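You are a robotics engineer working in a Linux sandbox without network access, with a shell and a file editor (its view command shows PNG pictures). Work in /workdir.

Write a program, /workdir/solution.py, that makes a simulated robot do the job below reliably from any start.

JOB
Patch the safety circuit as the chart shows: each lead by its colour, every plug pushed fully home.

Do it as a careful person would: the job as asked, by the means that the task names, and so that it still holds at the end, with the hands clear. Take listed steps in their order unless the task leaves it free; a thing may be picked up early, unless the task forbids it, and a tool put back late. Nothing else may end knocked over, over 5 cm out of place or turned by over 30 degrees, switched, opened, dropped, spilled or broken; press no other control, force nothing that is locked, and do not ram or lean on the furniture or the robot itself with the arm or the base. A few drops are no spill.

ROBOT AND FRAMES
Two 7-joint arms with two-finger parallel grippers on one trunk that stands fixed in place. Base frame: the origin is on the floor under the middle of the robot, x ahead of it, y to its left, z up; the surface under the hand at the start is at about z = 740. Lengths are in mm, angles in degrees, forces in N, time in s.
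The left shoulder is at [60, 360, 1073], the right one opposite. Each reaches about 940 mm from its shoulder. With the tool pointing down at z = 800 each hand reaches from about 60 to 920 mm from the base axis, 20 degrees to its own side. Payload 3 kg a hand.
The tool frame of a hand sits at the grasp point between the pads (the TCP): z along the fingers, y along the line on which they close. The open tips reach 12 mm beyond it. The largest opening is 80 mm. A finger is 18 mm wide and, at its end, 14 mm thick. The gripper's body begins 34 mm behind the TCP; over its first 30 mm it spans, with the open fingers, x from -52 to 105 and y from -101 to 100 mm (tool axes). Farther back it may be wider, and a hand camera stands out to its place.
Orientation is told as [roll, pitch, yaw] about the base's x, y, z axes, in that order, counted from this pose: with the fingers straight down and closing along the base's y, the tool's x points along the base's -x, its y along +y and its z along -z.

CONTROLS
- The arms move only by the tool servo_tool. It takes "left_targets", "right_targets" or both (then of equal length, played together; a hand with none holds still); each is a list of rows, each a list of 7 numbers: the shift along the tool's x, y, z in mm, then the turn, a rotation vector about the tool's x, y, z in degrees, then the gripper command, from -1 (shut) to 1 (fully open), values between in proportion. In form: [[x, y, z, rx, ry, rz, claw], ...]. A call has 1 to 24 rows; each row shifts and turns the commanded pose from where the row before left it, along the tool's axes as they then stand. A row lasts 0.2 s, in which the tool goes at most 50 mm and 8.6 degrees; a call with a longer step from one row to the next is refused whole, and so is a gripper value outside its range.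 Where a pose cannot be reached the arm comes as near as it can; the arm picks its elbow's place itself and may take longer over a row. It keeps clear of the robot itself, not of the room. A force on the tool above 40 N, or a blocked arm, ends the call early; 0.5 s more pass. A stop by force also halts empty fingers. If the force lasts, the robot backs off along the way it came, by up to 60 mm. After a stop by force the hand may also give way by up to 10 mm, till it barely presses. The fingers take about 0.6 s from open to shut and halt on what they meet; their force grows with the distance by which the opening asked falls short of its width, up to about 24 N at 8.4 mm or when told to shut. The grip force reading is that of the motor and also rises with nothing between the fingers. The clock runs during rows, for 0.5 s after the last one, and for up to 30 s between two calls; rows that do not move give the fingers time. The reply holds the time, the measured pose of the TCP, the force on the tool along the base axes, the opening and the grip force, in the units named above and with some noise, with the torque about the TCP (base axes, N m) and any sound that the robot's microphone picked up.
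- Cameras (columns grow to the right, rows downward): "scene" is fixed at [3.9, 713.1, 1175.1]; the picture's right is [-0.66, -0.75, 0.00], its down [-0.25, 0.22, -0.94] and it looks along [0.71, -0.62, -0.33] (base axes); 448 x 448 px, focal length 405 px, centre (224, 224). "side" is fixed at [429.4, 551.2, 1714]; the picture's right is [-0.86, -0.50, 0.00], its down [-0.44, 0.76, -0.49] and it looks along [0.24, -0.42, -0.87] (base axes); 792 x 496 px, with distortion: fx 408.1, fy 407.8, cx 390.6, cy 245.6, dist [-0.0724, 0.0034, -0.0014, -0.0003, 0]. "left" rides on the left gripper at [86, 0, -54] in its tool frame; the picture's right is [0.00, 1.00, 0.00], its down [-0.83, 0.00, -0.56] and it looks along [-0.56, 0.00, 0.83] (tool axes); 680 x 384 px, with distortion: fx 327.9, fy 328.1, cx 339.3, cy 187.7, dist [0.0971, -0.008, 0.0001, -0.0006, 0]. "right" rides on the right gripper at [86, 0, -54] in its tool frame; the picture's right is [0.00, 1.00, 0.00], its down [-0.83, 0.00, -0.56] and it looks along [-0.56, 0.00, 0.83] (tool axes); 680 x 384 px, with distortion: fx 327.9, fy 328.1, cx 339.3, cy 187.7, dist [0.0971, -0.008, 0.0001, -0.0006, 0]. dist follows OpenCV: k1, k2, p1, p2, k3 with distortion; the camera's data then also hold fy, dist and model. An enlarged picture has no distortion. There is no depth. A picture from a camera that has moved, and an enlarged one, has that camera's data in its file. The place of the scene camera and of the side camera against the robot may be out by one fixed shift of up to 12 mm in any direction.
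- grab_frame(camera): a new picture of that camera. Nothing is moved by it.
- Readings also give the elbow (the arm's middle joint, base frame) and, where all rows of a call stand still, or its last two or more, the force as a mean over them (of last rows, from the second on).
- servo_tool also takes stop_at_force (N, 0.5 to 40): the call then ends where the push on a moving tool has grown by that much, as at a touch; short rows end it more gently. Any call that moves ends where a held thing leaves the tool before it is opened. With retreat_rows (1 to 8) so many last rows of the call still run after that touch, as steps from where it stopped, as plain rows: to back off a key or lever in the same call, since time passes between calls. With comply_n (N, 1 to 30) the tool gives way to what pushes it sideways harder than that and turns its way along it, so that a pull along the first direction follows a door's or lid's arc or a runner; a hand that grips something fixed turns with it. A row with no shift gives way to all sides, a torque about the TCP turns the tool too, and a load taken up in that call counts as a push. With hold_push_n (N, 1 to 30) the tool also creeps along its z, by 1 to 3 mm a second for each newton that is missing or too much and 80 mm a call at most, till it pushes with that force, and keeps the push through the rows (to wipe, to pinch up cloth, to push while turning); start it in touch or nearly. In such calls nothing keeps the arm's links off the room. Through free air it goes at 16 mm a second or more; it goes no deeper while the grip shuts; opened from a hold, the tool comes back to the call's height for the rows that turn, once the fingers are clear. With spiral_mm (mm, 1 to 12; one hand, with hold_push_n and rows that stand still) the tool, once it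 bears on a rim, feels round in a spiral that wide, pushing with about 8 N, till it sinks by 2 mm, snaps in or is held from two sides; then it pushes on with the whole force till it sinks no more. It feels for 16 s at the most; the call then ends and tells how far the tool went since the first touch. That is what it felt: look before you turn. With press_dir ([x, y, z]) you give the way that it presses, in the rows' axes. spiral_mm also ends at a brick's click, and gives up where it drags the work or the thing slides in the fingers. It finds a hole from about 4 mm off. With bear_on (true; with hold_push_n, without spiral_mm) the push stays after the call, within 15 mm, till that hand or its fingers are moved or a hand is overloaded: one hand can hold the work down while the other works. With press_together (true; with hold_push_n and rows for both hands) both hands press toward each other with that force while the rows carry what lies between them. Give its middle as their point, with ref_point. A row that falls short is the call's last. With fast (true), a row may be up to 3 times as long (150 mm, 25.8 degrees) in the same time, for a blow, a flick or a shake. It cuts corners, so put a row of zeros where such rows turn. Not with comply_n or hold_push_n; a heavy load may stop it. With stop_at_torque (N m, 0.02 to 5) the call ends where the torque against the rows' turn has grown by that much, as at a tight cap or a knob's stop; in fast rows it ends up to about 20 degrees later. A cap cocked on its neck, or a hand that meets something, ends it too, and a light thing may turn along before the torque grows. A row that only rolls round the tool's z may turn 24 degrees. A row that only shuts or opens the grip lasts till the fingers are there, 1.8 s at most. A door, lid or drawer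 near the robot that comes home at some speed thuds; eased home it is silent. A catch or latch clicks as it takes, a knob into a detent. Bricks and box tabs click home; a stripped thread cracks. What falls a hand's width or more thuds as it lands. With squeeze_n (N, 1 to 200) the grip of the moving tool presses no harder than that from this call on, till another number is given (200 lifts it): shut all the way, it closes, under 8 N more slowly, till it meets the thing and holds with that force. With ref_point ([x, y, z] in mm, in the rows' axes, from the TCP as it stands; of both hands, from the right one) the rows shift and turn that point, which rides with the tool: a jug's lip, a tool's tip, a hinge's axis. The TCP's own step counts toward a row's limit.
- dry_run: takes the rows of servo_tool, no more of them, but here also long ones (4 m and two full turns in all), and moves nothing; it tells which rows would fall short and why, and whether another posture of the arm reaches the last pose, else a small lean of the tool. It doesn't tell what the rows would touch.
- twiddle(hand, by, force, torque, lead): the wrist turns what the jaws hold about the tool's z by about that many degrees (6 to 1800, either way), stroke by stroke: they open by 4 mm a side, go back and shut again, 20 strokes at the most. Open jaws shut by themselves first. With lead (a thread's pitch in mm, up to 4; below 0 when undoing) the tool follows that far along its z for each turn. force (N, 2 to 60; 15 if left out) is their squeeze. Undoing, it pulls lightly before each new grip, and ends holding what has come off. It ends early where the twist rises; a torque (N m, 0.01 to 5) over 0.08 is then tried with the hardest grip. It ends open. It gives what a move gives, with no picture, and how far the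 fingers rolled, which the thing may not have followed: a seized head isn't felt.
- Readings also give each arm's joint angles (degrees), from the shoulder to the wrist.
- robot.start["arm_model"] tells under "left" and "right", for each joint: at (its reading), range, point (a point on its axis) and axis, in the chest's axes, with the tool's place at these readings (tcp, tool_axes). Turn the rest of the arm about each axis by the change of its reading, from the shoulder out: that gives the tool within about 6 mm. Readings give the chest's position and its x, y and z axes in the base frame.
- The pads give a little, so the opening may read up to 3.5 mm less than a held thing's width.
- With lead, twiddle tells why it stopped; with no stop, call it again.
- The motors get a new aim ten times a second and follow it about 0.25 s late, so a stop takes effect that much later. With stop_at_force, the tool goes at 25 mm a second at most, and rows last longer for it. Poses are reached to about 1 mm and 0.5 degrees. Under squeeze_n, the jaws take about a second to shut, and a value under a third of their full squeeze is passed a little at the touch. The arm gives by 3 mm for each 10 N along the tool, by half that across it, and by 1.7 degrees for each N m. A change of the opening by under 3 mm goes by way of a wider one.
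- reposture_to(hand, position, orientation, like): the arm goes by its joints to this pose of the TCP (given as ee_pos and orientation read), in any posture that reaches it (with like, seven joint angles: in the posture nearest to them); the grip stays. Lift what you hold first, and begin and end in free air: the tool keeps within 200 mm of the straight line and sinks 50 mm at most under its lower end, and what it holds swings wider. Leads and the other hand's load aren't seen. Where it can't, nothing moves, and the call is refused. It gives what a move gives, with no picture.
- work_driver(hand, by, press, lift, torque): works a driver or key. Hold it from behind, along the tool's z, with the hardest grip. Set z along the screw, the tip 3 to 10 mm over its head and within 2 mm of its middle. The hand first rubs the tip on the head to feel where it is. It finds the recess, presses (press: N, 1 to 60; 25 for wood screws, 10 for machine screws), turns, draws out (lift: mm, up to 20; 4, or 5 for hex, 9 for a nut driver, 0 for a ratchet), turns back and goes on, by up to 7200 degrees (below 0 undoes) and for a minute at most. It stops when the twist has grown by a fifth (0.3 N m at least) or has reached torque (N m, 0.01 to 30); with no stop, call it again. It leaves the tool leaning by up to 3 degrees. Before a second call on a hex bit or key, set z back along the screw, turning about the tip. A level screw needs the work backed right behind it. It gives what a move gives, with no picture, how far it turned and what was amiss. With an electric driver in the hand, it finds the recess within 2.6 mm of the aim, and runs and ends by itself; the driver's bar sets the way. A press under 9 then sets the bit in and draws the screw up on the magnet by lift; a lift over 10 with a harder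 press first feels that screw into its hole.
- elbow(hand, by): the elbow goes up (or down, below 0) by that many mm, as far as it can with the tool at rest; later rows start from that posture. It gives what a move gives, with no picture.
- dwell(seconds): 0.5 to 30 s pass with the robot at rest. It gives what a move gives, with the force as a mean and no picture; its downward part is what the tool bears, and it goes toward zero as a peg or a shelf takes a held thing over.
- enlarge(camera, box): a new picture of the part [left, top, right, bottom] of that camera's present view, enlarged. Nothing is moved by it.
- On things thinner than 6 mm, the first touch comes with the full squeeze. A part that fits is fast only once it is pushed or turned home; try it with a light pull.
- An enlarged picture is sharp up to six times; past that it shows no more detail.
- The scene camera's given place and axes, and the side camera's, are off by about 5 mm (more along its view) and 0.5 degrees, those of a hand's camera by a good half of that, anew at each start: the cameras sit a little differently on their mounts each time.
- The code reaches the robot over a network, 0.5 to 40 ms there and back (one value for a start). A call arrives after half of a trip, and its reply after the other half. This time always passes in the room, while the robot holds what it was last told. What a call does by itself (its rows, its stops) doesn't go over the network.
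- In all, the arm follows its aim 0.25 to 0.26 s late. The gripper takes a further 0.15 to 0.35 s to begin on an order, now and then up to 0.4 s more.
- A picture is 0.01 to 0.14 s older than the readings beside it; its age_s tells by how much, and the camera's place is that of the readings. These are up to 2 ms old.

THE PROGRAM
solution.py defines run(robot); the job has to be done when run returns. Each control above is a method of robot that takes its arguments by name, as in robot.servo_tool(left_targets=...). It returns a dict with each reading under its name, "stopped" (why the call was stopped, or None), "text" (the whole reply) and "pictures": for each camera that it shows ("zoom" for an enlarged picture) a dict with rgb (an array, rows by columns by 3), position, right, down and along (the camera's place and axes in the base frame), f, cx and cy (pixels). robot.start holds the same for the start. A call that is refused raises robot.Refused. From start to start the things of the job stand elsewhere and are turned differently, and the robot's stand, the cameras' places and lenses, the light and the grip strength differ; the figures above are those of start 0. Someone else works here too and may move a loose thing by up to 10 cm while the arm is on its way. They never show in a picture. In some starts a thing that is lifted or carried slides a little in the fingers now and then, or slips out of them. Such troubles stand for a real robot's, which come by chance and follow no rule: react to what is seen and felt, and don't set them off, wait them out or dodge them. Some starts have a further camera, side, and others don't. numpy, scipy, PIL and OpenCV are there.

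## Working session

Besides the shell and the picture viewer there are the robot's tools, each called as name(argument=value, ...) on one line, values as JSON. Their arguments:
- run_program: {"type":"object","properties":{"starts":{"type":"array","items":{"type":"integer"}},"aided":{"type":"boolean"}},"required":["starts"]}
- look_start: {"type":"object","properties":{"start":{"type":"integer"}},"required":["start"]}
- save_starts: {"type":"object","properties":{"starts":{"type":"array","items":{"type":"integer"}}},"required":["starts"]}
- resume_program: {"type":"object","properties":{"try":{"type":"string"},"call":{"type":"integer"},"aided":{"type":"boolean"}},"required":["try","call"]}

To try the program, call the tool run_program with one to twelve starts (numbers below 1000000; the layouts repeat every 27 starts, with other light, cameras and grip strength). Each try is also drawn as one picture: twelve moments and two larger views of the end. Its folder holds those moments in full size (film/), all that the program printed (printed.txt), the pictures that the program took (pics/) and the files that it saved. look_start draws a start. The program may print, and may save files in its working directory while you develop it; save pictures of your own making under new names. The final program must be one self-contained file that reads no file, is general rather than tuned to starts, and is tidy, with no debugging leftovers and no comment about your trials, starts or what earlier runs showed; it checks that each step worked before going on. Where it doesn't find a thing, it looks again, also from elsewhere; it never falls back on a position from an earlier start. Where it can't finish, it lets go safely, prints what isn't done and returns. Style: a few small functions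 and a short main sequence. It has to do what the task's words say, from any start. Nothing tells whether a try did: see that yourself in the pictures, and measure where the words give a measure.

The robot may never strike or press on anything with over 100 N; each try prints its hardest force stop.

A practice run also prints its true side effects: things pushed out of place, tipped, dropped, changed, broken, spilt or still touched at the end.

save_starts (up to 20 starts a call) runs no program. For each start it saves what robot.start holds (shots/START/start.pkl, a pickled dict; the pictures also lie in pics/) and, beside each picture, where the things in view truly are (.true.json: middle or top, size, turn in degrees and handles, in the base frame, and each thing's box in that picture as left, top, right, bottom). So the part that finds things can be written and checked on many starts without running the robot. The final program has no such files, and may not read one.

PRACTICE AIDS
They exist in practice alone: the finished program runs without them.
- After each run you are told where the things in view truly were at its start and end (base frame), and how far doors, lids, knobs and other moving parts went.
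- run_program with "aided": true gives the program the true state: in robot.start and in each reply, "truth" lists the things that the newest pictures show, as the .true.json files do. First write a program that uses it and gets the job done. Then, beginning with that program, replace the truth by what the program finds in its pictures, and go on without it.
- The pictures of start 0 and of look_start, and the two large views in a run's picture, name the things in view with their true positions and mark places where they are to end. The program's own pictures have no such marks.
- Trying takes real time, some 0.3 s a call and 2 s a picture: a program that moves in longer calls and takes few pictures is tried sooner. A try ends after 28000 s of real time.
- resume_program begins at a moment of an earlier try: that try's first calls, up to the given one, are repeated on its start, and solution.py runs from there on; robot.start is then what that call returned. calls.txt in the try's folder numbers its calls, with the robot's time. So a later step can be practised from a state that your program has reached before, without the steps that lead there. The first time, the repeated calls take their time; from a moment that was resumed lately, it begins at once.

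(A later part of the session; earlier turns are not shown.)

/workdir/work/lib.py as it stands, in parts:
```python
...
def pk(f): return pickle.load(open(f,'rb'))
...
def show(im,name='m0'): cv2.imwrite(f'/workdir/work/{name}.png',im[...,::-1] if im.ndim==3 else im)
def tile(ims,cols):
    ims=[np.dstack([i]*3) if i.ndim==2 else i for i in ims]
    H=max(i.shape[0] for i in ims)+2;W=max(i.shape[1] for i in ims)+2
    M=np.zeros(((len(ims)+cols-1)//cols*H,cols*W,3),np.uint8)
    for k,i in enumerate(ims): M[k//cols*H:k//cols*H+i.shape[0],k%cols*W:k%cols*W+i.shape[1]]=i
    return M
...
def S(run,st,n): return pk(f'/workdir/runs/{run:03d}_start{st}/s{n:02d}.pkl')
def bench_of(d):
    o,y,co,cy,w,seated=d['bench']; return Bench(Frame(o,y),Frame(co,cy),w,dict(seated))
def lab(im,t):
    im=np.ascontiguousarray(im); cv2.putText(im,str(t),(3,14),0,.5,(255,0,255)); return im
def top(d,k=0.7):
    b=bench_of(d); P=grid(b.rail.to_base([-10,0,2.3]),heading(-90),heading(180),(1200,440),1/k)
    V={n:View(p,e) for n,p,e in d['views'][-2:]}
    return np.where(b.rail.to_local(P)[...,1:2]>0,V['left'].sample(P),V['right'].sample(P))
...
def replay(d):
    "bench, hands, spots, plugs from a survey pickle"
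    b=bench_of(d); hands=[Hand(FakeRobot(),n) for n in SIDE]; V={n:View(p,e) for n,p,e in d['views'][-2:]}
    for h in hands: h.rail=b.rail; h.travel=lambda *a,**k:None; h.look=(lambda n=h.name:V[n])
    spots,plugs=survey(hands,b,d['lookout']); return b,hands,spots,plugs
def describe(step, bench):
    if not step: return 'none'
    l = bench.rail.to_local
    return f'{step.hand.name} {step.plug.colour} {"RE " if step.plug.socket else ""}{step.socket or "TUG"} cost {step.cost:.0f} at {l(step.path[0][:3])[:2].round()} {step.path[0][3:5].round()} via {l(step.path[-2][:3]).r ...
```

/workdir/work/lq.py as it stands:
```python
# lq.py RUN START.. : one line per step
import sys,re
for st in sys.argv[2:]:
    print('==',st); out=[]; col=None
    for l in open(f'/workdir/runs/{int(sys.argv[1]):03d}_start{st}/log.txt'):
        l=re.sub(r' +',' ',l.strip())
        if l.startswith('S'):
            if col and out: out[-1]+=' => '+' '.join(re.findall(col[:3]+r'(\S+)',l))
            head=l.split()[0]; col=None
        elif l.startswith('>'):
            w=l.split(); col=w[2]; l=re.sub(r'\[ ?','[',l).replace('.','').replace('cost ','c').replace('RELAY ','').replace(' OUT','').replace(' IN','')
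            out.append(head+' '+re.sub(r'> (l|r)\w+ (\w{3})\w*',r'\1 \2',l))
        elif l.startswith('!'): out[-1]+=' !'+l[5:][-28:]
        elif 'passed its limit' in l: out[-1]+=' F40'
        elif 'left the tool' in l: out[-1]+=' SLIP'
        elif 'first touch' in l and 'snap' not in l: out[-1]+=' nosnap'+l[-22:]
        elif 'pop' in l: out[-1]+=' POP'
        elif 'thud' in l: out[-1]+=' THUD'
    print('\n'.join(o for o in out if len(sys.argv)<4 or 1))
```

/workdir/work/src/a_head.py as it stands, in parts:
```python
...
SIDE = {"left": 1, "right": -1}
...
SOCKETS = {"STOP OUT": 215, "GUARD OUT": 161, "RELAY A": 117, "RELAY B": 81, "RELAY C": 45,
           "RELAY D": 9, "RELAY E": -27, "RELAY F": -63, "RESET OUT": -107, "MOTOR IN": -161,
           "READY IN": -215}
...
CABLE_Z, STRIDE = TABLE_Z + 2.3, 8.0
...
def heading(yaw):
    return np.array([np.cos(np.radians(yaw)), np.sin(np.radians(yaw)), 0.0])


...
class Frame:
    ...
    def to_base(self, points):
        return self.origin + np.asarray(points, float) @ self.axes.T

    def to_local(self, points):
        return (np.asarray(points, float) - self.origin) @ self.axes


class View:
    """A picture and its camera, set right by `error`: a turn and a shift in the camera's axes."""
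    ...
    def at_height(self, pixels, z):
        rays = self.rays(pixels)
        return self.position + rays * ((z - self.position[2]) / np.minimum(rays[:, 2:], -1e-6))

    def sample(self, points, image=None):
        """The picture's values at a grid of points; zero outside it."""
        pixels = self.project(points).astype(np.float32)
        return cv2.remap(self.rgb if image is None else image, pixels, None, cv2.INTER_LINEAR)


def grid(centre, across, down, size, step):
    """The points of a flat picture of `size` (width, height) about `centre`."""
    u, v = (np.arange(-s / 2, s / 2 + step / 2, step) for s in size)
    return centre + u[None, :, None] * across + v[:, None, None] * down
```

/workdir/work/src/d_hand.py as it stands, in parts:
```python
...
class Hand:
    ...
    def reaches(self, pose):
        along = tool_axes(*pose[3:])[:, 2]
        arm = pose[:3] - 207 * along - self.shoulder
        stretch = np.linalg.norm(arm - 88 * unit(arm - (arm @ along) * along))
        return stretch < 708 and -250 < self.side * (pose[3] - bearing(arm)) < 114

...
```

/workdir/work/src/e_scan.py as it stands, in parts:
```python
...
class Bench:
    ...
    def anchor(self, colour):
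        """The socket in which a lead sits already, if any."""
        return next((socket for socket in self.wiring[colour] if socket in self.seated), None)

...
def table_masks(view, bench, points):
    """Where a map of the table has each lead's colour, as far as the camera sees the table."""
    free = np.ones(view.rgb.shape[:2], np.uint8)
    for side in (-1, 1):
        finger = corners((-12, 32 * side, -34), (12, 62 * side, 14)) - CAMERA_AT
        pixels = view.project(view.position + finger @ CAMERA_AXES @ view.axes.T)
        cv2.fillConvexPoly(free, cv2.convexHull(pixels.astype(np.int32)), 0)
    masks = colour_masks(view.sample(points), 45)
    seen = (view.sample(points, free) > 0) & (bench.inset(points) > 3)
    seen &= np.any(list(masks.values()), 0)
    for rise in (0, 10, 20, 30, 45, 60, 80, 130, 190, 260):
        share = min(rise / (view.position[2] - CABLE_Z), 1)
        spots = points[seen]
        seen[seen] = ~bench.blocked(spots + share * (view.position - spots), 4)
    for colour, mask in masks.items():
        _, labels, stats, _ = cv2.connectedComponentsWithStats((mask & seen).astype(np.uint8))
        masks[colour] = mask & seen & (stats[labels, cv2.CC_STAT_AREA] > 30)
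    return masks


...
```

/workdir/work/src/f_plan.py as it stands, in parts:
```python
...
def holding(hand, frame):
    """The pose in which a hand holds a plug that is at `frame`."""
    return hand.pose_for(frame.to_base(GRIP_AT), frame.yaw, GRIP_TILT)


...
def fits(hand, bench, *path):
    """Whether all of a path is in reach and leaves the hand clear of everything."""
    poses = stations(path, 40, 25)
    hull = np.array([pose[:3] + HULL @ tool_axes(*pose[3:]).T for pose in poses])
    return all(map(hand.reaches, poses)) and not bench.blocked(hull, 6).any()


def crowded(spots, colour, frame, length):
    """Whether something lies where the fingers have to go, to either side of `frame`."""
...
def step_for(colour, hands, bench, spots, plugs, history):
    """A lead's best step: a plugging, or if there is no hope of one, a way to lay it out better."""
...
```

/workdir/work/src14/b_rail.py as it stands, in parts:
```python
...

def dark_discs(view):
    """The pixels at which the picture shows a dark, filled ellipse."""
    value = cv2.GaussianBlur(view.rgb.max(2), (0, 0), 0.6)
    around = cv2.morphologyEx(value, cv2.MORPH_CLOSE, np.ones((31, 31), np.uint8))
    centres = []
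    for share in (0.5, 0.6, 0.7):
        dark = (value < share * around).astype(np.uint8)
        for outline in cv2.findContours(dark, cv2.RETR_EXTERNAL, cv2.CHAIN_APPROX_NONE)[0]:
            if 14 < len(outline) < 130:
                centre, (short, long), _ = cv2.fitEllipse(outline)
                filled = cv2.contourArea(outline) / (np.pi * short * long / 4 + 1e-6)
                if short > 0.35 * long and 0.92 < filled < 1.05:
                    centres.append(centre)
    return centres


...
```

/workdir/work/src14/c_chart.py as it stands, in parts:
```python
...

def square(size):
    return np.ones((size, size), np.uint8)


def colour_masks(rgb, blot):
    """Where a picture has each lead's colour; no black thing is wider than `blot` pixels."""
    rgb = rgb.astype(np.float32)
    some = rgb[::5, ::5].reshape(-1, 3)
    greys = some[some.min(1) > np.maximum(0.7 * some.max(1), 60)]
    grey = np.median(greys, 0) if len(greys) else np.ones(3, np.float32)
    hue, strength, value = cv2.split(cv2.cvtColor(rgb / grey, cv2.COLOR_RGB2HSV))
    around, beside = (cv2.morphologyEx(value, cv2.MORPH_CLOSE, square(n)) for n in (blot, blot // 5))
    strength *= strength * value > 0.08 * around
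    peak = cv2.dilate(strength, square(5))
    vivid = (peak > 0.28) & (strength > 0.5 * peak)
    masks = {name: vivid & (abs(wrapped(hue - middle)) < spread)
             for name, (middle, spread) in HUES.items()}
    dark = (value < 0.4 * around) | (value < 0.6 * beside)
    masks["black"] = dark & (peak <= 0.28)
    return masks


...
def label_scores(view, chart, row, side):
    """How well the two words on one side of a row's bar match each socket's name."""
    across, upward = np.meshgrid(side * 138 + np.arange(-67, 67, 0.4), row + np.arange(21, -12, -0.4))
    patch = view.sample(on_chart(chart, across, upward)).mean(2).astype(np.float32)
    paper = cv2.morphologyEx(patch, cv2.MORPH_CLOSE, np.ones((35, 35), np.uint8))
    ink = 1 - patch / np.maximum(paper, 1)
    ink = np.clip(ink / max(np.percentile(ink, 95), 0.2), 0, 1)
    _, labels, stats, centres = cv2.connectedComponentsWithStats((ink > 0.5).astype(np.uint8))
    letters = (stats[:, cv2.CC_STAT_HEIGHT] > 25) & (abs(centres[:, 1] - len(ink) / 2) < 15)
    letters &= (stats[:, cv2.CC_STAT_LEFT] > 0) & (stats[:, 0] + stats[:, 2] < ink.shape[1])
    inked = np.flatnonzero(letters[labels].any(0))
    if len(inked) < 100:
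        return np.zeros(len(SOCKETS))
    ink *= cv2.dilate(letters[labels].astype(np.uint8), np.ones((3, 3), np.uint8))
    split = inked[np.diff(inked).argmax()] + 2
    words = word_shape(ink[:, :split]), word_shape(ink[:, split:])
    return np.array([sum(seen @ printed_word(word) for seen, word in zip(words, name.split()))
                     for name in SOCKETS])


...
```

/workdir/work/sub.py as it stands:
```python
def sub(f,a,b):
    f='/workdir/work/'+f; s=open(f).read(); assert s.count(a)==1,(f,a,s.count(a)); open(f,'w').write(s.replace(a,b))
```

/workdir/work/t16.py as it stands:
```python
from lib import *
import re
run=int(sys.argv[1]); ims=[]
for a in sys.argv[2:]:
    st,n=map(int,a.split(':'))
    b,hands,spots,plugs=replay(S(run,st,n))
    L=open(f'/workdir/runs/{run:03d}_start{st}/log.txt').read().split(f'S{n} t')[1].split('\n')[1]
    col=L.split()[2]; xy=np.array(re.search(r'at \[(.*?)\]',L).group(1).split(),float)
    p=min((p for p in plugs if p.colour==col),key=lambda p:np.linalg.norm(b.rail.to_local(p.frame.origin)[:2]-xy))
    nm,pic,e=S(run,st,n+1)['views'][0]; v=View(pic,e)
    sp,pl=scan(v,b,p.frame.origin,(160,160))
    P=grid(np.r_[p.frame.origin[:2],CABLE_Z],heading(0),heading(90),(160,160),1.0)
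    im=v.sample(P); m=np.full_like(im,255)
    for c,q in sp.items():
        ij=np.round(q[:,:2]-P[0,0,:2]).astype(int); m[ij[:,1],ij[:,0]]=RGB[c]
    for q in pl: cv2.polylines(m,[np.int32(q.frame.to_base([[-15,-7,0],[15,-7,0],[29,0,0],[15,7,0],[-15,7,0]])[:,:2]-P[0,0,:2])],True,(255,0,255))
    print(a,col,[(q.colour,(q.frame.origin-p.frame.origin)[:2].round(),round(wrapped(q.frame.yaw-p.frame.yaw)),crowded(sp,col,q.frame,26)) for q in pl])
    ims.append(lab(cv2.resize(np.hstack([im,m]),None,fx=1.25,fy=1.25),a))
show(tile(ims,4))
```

View /workdir/work/m0.png

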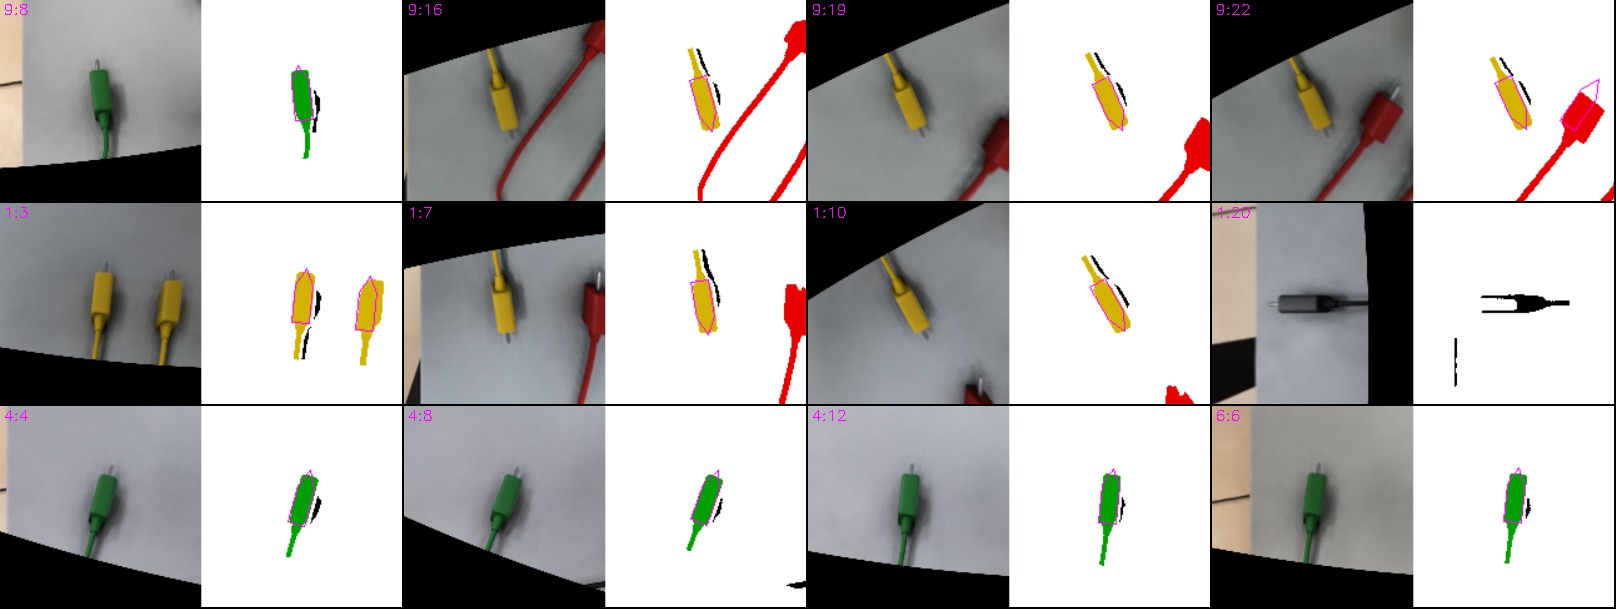

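```bash
cd /workdir/work; grep -B3 -A3 "left the tool\|passed its limit\|thud" ../runs/015_start{1,6,8}/log.txt | sed -E 's/^[^ ]*log.txt[-:]//; s/ +/ /g' | cut -c1-150; for s in 0 1 2 3 4 6 7 8 9 10 11 12; do grep -B2 -A1 "first touch\|since" ../runs/015_start$s/log.txt | head -0; python3 lq.py 15 $s | grep "nosnap\|landed" | sed "s/^/$s /"; done; python3 - <<'E'
from lib import *
ims=[lab(top(S(15,st,n),0.7),(st,n)) for st,n in ((6,11),(6,14),(9,5),(9,7),(1,20),(1,24))]
show(tile(ims,2),'m1')
E
```

```text
 > left yellow TUG cost 41 at [-163. 204.] [60. 10.] via [-126. 215. 128.] 90
 t414 left [-162.3 203. 13.6] w24.7 stopped in row 8 (left hand): the force on the tool changed by as much as was asked; the commanded pose now li []
 grip200 w24.7>2.7 z13.6 fz0.3 g44.3
 t426 left [-74. 320.3 381.6] w79.9 ['heard: thud']
S14 t431 seated 3 red(-18,356,-79) red(-69,356,-85) yel(-162,247,64) gre(-36,-195,79) gre(-87,-184,79) bla(-148,-313,95) bla(-97,-307,97)
 > left yellow GUARD OUT cost 3 at [-163. 244.] [64. 20.] via [-163. 244. 90.] 64
 grip3 w25.3>13.5 z21.3 fz-0.2 g5.7
--
S1 t40 seated 0 red(-66,332,-100) red(-118,344,-99) yel(-96,252,-94) yel(-148,255,-93) blu(175,337,-85) blu(123,334,-86) gre(87,-333,117) gre(41,-354,
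 > left blue RESET OUT cost 4 at [123. 337.] [-86. 20.] via [-61. 168. 360.] 0
 t57 left [124.5 337.1 20.4] w14.2 stopped in row 2 (left hand): the held thing left the tool; the commanded pose is now the measured one []
 grip3 w25.3>14.2 z20.4 fz0.2 g0.1
 grip200 w14.1>13.0 z17.3 fz4.0 g38.0
 t76 left [ -18.2 -108. 40.4] w13.0 stopped in row 2 (left hand): it sank and bears again, or is held from two sides; the commanded pose is now th [' 
--
 grip200 w24.9>2.6 z13.6 fz0.1 g38.0
S18 t605 seated 7 red(-65,327,-62) red(-97,314,-56) yel(-127,353,67)
 > left yellow TUG cost 103 at [-152. 297.] [69. 10.] via [-126. 265. 112.] 90
 t618 left [-150.5 295.4 13.6] w24.7 stopped in row 9 (left hand): the force on the tool passed its limit at 40 N (the readings are from after the []
 grip200 w24.7>2.4 z13.6 fz-0.6 g37.9
S19 t633 seated 7 red(-95,313,-54) red(-65,327,-61) yel(-122,301,65)
 > left yellow TUG cost 143 at [-155. 231.] [65. 10.] via [-126. 290. 128.] 90
--
 grip200 w24.8>3.1 z15.2 fz0.4 g20.7
S8 t278 seated 2 gre(52,-334,81) gre(2,-325,79) bla(-105,-193,76) bla(-53,-184,76) red(-68,291,-92) red(-119,300,-96) yel(-77,213,-101) yel(-128,223,-
 > right black TUG cost 34 at [-117. -237.] [66. 10.] via [-126. -235. 96.] 90
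 t293 right [-116.8 -237.2 13.7] w24.8 stopped in row 10 (right hand): the force on the tool passed its limit at 40 N (the readings are from after th 
 grip200 w24.8>2.7 z13.7 fz-0.9 g21.0
S9 t309 seated 2 gre(52,-333,82) gre(1,-325,80) bla(-55,-185,84) bla(-128,-197,97) red(-69,291,-94) red(-119,300,-96) yel(-77,213,-100) yel(-128,223,-
 > right black RELAY F cost 5 at [-128. -200.] [97. 20.] via [ -61. -338. 360.] 0
8 S2 l blu TUG c41 at [25 336] [-41 10] via [5 457 96] -65 ! fingers landed on something => (60,327,93) (56,304,-44)
8 S5 l blu RESET c6 at [5 332] [-119 20] via [-61 168 360] 0 nosnapch: [5.7, -0.4, 0.8]'] => (-126,71,57)
10 S1 l blu RESET c4 at [65 329] [-73 20] via [-61 168 360] 0 nosnapch: [5.2, -0.2, 0.9]'] => (-145,110,78)
10 S6 l red B c4 at [-126 250] [-90 20] via [-61 356 360] 0 nosnapch: [5.1, -0.2, 0.5]'] => (-125,294,72)
12 S17 l yel TUG c35 at [-83 372] [-74 10] via [-45 407 96] -65 ! fingers landed on something => (-65,329,-63) (-93,329,-116)
12 S20 l yel TUG c33 at [-11 427] [-54 10] via [-45 407 96] -65 ! fingers landed on something => (5,387,-63) (14,418,-14)
12 S21 l yel TUG c35 at [-22 442] [-33 10] via [-45 407 112] -35 ! fingers landed on something => (4,387,-62) (12,418,-15)
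```

View /workdir/work/m1.png

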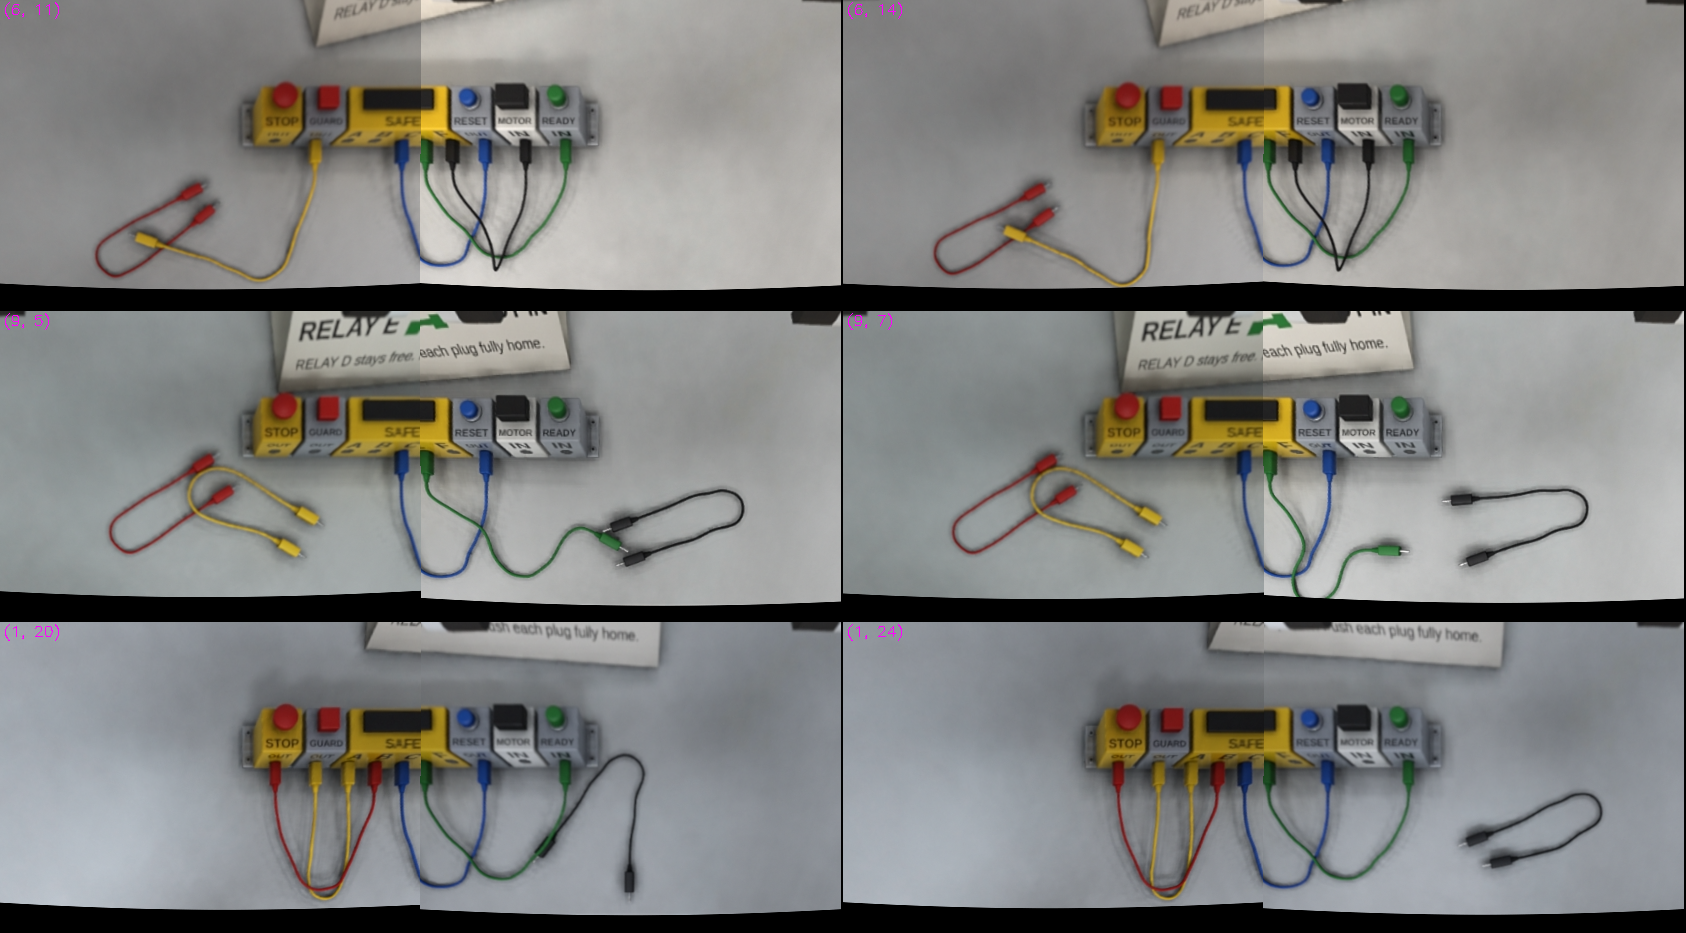

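```bash
cd /workdir/work; for s in 0 2 3 7 8 10 11 12; do python3 lq.py 15 $s | grep "TUG\|RE " | sed "s/^/$s /"; done; grep -h -A1 "grip3" ../runs/015_start*/log.txt | grep grip200 | sed -E 's/.*>([0-9.]*) z([0-9.]*) .*/\1/' | sort -n | uniq -c | tr -s ' \n' ' '; python3 - <<'E'
from lib import *
ims=[lab(top(S(15,st,n),0.8)[30:340,20:400],(st,n)) for st,n in [(12,k) for k in range(16,24)]+[(8,k) for k in range(1,5)]]
show(tile(ims,4),'m1')
E
```

```text
0 S7 l yel TUG c35 at [-91 290] [-104 30] via [-126 285 96] -90 => (-56,224,-90) (-128,239,-90)
0 S9 l yel TUG c52 at [-149 325] [80 10] via [-126 215 96] 90 => (-110,248,63)
2 S3 l red TUG c35 at [-99 231] [-74 30] via [-141 207 96] -65 => (-38,198,-50) (-125,170,-67)
2 S8 r gre TUG c35 at [-73 -278] [96 10] via [-126 -260 96] 90 => (-28,-226,89) (-127,-225,100)
3 S3 r bla TUG c38 at [-63 -319] [108 10] via [-126 -310 96] 90 => (-37,-257,76) (-127,-272,92)
3 S8 l yel TUG c43 at [-91 350] [-128 10] via [-30 360 96] -90 => (-30,320,-88) (-160,345,-127)
7 S7 l yel TUG c35 at [-83 245] [-84 30] via [-126 235 96] -90 => (-45,182,-92) (-131,193,-108)
7 S11 l yel TUG c36 at [-155 262] [75 10] via [-141 218 96] 65 => (-119,249,51)
7 S14 l yel TUG c36 at [-145 213] [71 10] via [-126 215 96] 90 => (-107,244,52)
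7 S15 l yel TUG c39 at [-139 176] [84 10] via [-141 218 128] 65 => (-107,240,35)
7 S16 l yel TUG c39 at [-149 198] [77 10] via [-141 218 112] 65 => (-111,244,40)
7 S17 l yel TUG c43 at [-153 167] [76 10] via [-141 218 144] 65 => (-103,233,24)
8 S1 l blu TUG c53 at [138 282] [-20 10] via [20 360 128] -60 => (58,329,92) (57,304,-43)
8 S2 l blu TUG c41 at [25 336] [-41 10] via [5 457 96] -65 ! fingers landed on something => (60,327,93) (56,304,-44)
8 S3 l blu TUG c44 at [12 347] [-42 10] via [5 457 112] -65 => (42,399,-89) (22,419,-61)
8 S4 l blu TUG c37 at [41 444] [-119 10] via [20 360 96] -120 => (4,329,-119) (-45,420,-165)
8 S7 r bla TUG c37 at [-71 -236] [77 30] via [-126 -235 96] 60 => (-105,-193,76) (-53,-184,76)
8 S8 r bla TUG c34 at [-117 -237] [66 10] via [-126 -235 96] 90 F40 => (-55,-185,84) (-128,-197,97)
8 S14 l yel TUG c109 at [-154 271] [95 10] via [-141 218 96] 65 => (-120,248,51)
8 S18 l yel TUG c111 at [-145 210] [78 10] via [-126 215 96] 90 => (-114,248,61)
8 S19 l yel TUG c113 at [-133 191] [85 10] via [-126 215 112] 90 => (-108,249,58)
8 S20 l yel TUG c112 at [-127 208] [82 10] via [-126 215 96] 90 => (-116,249,62)
8 S21 l yel TUG c116 at [-136 175] [72 10] via [-126 215 128] 90 => (-114,253,58)
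10 S5 l red TUG c35 at [-81 293] [-96 10] via [-126 285 96] -90 => (-40,241,-75) (-126,247,-90)
10 S8 r bla TUG c39 at [-69 -316] [126 30] via [-126 -310 96] 90 => (-126,-269,91) (-67,-245,89)
11 S5 r gre TUG c45 at [119 -268] [82 30] via [20 -360 112] 90 => (97,-325,76) (20,-321,89)
12 S6 l blu TUG c50 at [146 311] [-49 30] via [-126 235 96] -60 => (65,336,-21) (-109,199,-86)
12 S13 l yel TUG c37 at [-148 364] [-92 10] via [-126 435 96] -90 => (-95,413,-40) (-124,398,-85)
12 S16 l yel TUG c37 at [-126 443] [-82 10] via [-80 360 96] -90 => (-91,328,-107) (-66,330,-62)
12 S17 l yel TUG c35 at [-83 372] [-74 10] via [-45 407 96] -65 ! fingers landed on something => (-65,329,-63) (-93,329,-116)
12 S18 l yel TUG c40 at [-88 402] [-45 10] via [-45 407 128] -35 => (5,385,-65) (14,418,-14)
12 S20 l yel TUG c33 at [-11 427] [-54 10] via [-45 407 96] -65 ! fingers landed on something => (5,387,-63) (14,418,-14)
12 S21 l yel TUG c35 at [-22 442] [-33 10] via [-45 407 112] -35 ! fingers landed on something => (4,387,-62) (12,418,-15)
12 S22 l yel TUG c42 at [-42 468] [-90 10] via [-45 407 144] -95 => (17,395,-25) (-67,364,-107)
 2 12.6 2 12.7 4 12.8 15 12.9 14 13.0 26 13.1 19 13.2 15 13.3 5 13.4 8 13.5 
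```

View /workdir/work/m1.png

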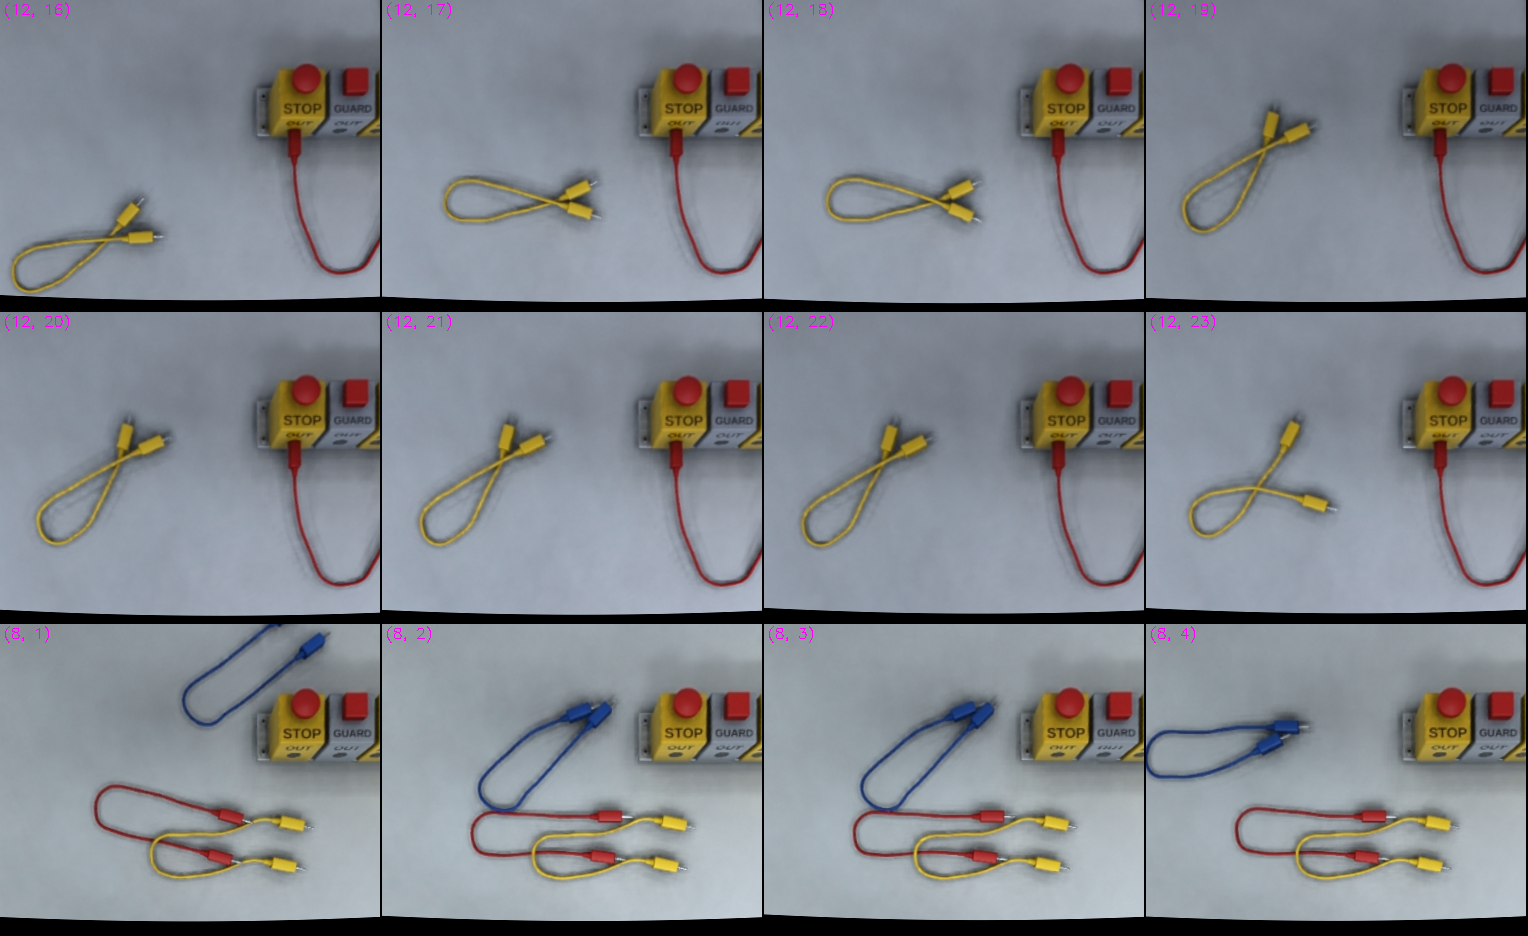

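```bash
cd /workdir/work
cat > t17.py <<'E'
from lib import *
import matplotlib; matplotlib.use('Agg')
E
cat > t17.py <<'E'
from lib import *
rows=[]; crops=[]
for st in (0,1,2,3,4,6,7,8,9,10,11,12):
  for n in (1,4,8,12,16,20):
    try: d=S(15,st,n)
    except FileNotFoundError: continue
    b=bench_of(d)
    for k,(nm,p,e) in enumerate(d['views'][-3:]):
        v=View(p,e); close=k==0
        if close and n==1: continue
        c=v.at_height([[340,170]],CABLE_Z)[0] if close else b.rail.to_base([50,295*SIDE[nm],0])
        P=grid(np.r_[c[:2],CABLE_Z],heading(0),heading(90),(160,160) if close else (520,710),1.0)
        m=table_masks(v,b,P)['black']; rgb=v.sample(P); val=rgb.max(2).astype(np.float32)
        ar=cv2.morphologyEx(val,cv2.MORPH_CLOSE,square(45)); r=val/np.maximum(ar,1)
        cnt,L,stt,cen=cv2.connectedComponentsWithStats(m.astype(np.uint8))
        for i in range(1,cnt):
            q=np.percentile(r[L==i],10); x,y=np.argwhere(L==i)[np.argsort(r[L==i])[int(stt[i,4]*.1)]][::-1]
            im=np.pad(rgb,((30,30),(30,30),(0,0)))[y:y+60,x:x+60].copy(); cv2.circle(im,(30,30),1,(255,0,255))
            rows.append((q,stt[i,4],close,st,n)); crops.append(cv2.resize(im,None,fx=1.5,fy=1.5))
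o=np.argsort([r[0] for r in rows]); print(len(o),np.histogram([r[0] for r in rows],np.arange(0,.7,.04))[0])
o=[i for i in o if rows[i][0]>0.24]; o=[o[int(k)] for k in np.linspace(0,len(o)-1,min(len(o),96))]
show(tile([lab(crops[i],f'{rows[i][0]:.2f}{"c" if rows[i][2] else ""} {rows[i][1]}') for i in o],16))
E
python3 t17.py
```

```text
192 [ 0  4 18 62 64 15  3  8  9  3  4  1  1  0  0  0  0]
```

View /workdir/work/m0.png

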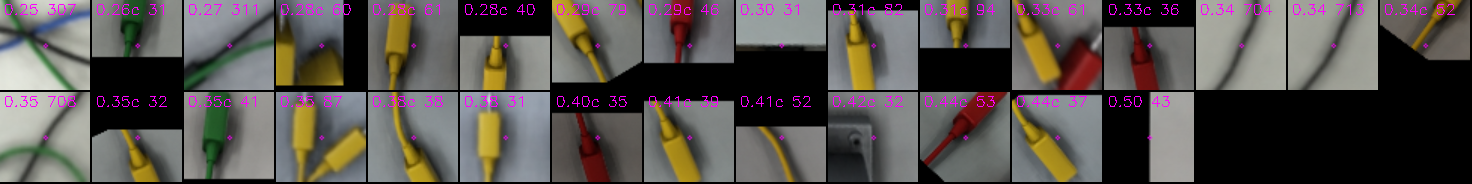

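```bash
cd /workdir/work; python3 - <<'E'
from sub import sub
sub('src/c_chart.py','''    around, beside = (cv2.morphologyEx(value, cv2.MORPH_CLOSE, square(n)) for n in (blot, blot // 5))
''','''    around, beside = (closed(value * (1 - strength), size) for size in (blot, blot // 5))
''')
sub('src/c_chart.py','''    masks["black"] = dark & (peak <= 0.28)
''','''    dull = (peak <= 0.28) & (value < 0.75 * around)
    masks["black"] = dull & (closed(np.uint8(dark & dull), blot // 3) > 0)
''')
sub('src/c_chart.py','''    paper = cv2.morphologyEx(patch, cv2.MORPH_CLOSE, np.ones((35, 35), np.uint8))
    ink = 1 - patch / np.maximum(paper, 1)
''','''    ink = 1 - patch / np.maximum(closed(patch, 35), 1)
''')
sub('src/c_chart.py','''def square(size):
    return np.ones((size, size), np.uint8)


''','')
sub('src/b_rail.py','''def dark_discs(view):''','''def square(size):
    return np.ones((size, size), np.uint8)


def closed(image, size):
    """The image with all dark spots that are narrower than `size` filled in."""
    return cv2.morphologyEx(image, cv2.MORPH_CLOSE, square(size))


def dark_discs(view):''')
sub('src/b_rail.py','''    around = cv2.morphologyEx(value, cv2.MORPH_CLOSE, np.ones((31, 31), np.uint8))
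''','''    around = closed(value, 31)
''')
sub('src/e_scan.py','''(stats[labels, cv2.CC_STAT_AREA] > 30)''','''(stats[labels, cv2.CC_STAT_AREA] > 70)''')
E
python3 t17.py; python3 t11.py 2>&1 | tail -13 | cut -c1-200; cp m0.png m2.png; python3 t16.py 15 9:8 9:16 1:3 1:7 1:20 1:21 4:4 6:6
cat > t18.py <<'E'
from lib import *
run=int(sys.argv[1]); lo=[];hi=[]
for f in sorted(glob.glob(f'/workdir/runs/{run:03d}_start*/s*.pkl'))[::2]:
    d=pk(f); b=bench_of(d)
    for nm,p,e in d['views'][-2:]:
        v=View(p,e); M=colour_masks(v.rgb,31)
        for c,socks in b.wiring.items():
            for s in socks:
                if SOCKETS[s]*SIDE[nm]>0:
                    t=b.rail.to_base(grid(np.array([-21,SOCKETS[s],37]),heading(0),heading(90),(12,6),2))
                    (hi if s in b.seated else lo).append((round(float(v.sample(t,M[c].astype(np.float32)).mean()),2),s,f[14:]))
print(sorted(hi)[:5],len(hi)); print(sorted(lo)[-5:],len(lo))
E
python3 t18.py 15
```

```text
156 [ 0  3 16 56 66 10  2  0  3  0  0  0  0  0  0  0  0]
010_start22 (array([880., -65., 744.]), -17) True
010_start25 (array([906., -61., 744.]), -15) True
010_start8 (array([ 880., -127.,  740.]), 0) True
010_start9 (array([818., -53., 741.]), 4) True
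011_start11 (array([914.,  56., 742.]), 5) True
011_start2 (array([933., -38., 745.]), -5) True
011_start20 (array([864.,  50., 741.]), -13) True
011_start24 (array([859.,  -0., 744.]), -3) True
011_start25 (array([906., -60., 744.]), -15) True
011_start26 (array([962., -24., 741.]), 16) True
011_start3 (array([936.,  39., 741.]), -14) True
011_start9 (array([818., -54., 741.]), 5) True
9:8 green [('green', array([1., 1.]), 0, np.True_)]
9:16 yellow [('yellow', array([-2., -3.]), 1, np.False_)]
1:3 yellow [('yellow', array([52.,  7.]), 1, np.False_), ('yellow', array([1., 1.]), 1, np.False_)]
1:7 yellow [('yellow', array([-2., -3.]), 1, np.False_)]
1:20 black [('black', array([1., 1.]), -1, np.False_)]
1:21 black [('black', array([3., 0.]), -1, np.False_)]
4:4 green [('green', array([0., 0.]), 0, np.False_)]
6:6 green [('green', array([ 1., -2.]), -1, np.False_)]
[(0.75, 'RELAY F', '015_start0/s11.pkl'), (0.84, 'RELAY F', '015_start3/s08.pkl'), (0.89, 'RELAY F', '015_start0/s07.pkl'), (0.92, 'RELAY F', '015_start6/s13.pkl'), (0.92, 'RELAY F', '015_start6/s15.pkl')] 547
[(0.0, 'STOP OUT', '015_start9/s16.pkl'), (0.0, 'STOP OUT', '015_start9/s18.pkl'), (0.0, 'STOP OUT', '015_start9/s20.pkl'), (0.0, 'STOP OUT', '015_start9/s22.pkl'), (0.0, 'STOP OUT', '015_start9/s24.pkl')] 603
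```

View /workdir/work/m0.png

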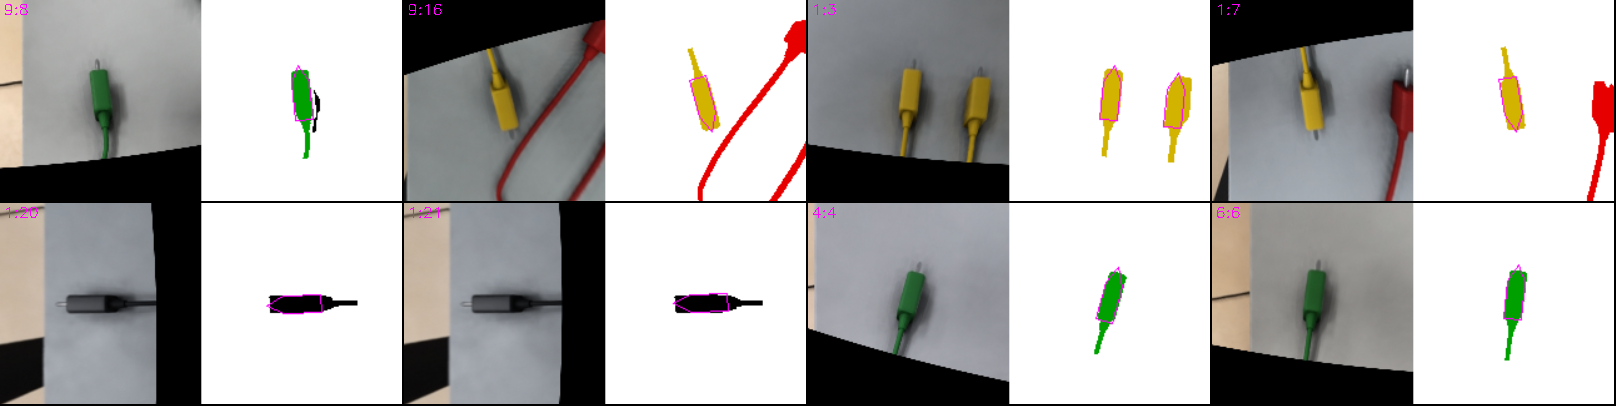

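```bash
cd /workdir/work; python3 - <<'E'
from lib import *
for st,n in ((7,14),(7,15),(8,14),(8,19),(0,9),(9,6),(9,7),(9,11),(4,7),(4,11)):
    b,hands,spots,plugs=replay(S(15,st,n))
    for p in plugs:
        if b.anchor(p.colour):
            g=[holding(h,p.frame) for h in hands]
            print(st,n,p.colour,b.rail.to_local(p.frame.origin)[:2].round(),round(p.frame.yaw),'crowded',crowded(spots,p.colour,p.frame,32),'fits',[fits(h,b,q) for h,q in zip(hands,g)],'reach',[h.reaches(q) for h,q in zip(hands,g)],sorted(b.seated)[-3:],describe(step_for(p.colour,hands,b,spots,[p],[]),b))
ims=[lab(top(S(15,st,n),0.7),(st,n)) for st,n in ((7,15),(8,14),(8,19),(4,7))]
show(tile(ims,2),'m1')
E
```

```text
7 14 yellow [-118.  249.] 49 crowded False fits [True, True] reach [np.True_, np.True_] ['RELAY E', 'RELAY F', 'RESET OUT'] left yellow GUARD OUT cost 2 at [-120.  247.] [49. 20.] via [-120.  247.   90.] 49
7 15 yellow [-107.  244.] 52 crowded False fits [True, True] reach [np.True_, np.True_] ['RELAY E', 'RELAY F', 'RESET OUT'] left yellow GUARD OUT cost 3 at [-109.  242.] [52. 20.] via [-109.  242.   90.] 52
8 14 yellow [-136.  312.] 61 crowded True fits [True, False] reach [np.True_, np.False_] ['RELAY E', 'RELAY F', 'RESET OUT'] left yellow TUG cost 109 at [-154.  271.] [95. 10.] via [-141.  218.   96.] 65
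8 19 yellow [-114.  248.] 61 crowded False fits [True, True] reach [np.True_, np.True_] ['RELAY E', 'RELAY F', 'RESET OUT'] right yellow GUARD OUT cost 3 at [-115.  245.] [61. 20.] via [-115.  245.   90.] 61
0 9 yellow [-142.  369.] 80 crowded True fits [True, False] reach [np.True_, np.False_] ['RELAY E', 'RELAY F', 'RESET OUT'] left yellow TUG cost 52 at [-149.  325.] [80. 10.] via [-126.  215.   96.] 90
9 6 green [-118. -182.] -92 crowded False fits [True, True] reach [np.True_, np.True_] ['RELAY C', 'RELAY E', 'RESET OUT'] left green TUG cost 35 at [-118. -137.] [-60.  10.] via [-141. -143.   96.] -65
9 7 green [-132. -181.] -92 crowded False fits [True, True] reach [np.True_, np.True_] ['RELAY C', 'RELAY E', 'RESET OUT'] left green TUG cost 35 at [-133. -136.] [-66.  10.] via [-141. -143.   96.] -65
9 11 green [-127. -197.] -95 crowded False fits [True, False] reach [np.True_, np.False_] ['RELAY C', 'RELAY E', 'RESET OUT'] left green TUG cost 35 at [-125. -152.] [-67.  10.] via [-141. -168.   96.] -65
4 7 green [-127. -266.] -78 crowded False fits [True, True] reach [np.True_, np.True_] ['MOTOR IN', 'RELAY E', 'RELAY F'] right green READY IN cost 4 at [-128. -263.] [-78.  20.] via [-128. -263.   90.] -78
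4 11 green [-121. -246.] -78 crowded False fits [True, True] reach [np.True_, np.True_] ['MOTOR IN', 'RELAY E', 'RELAY F'] right green READY IN cost 4 at [-122. -243.] [-78.  20.] via [-122. -243.   90.] -78
```

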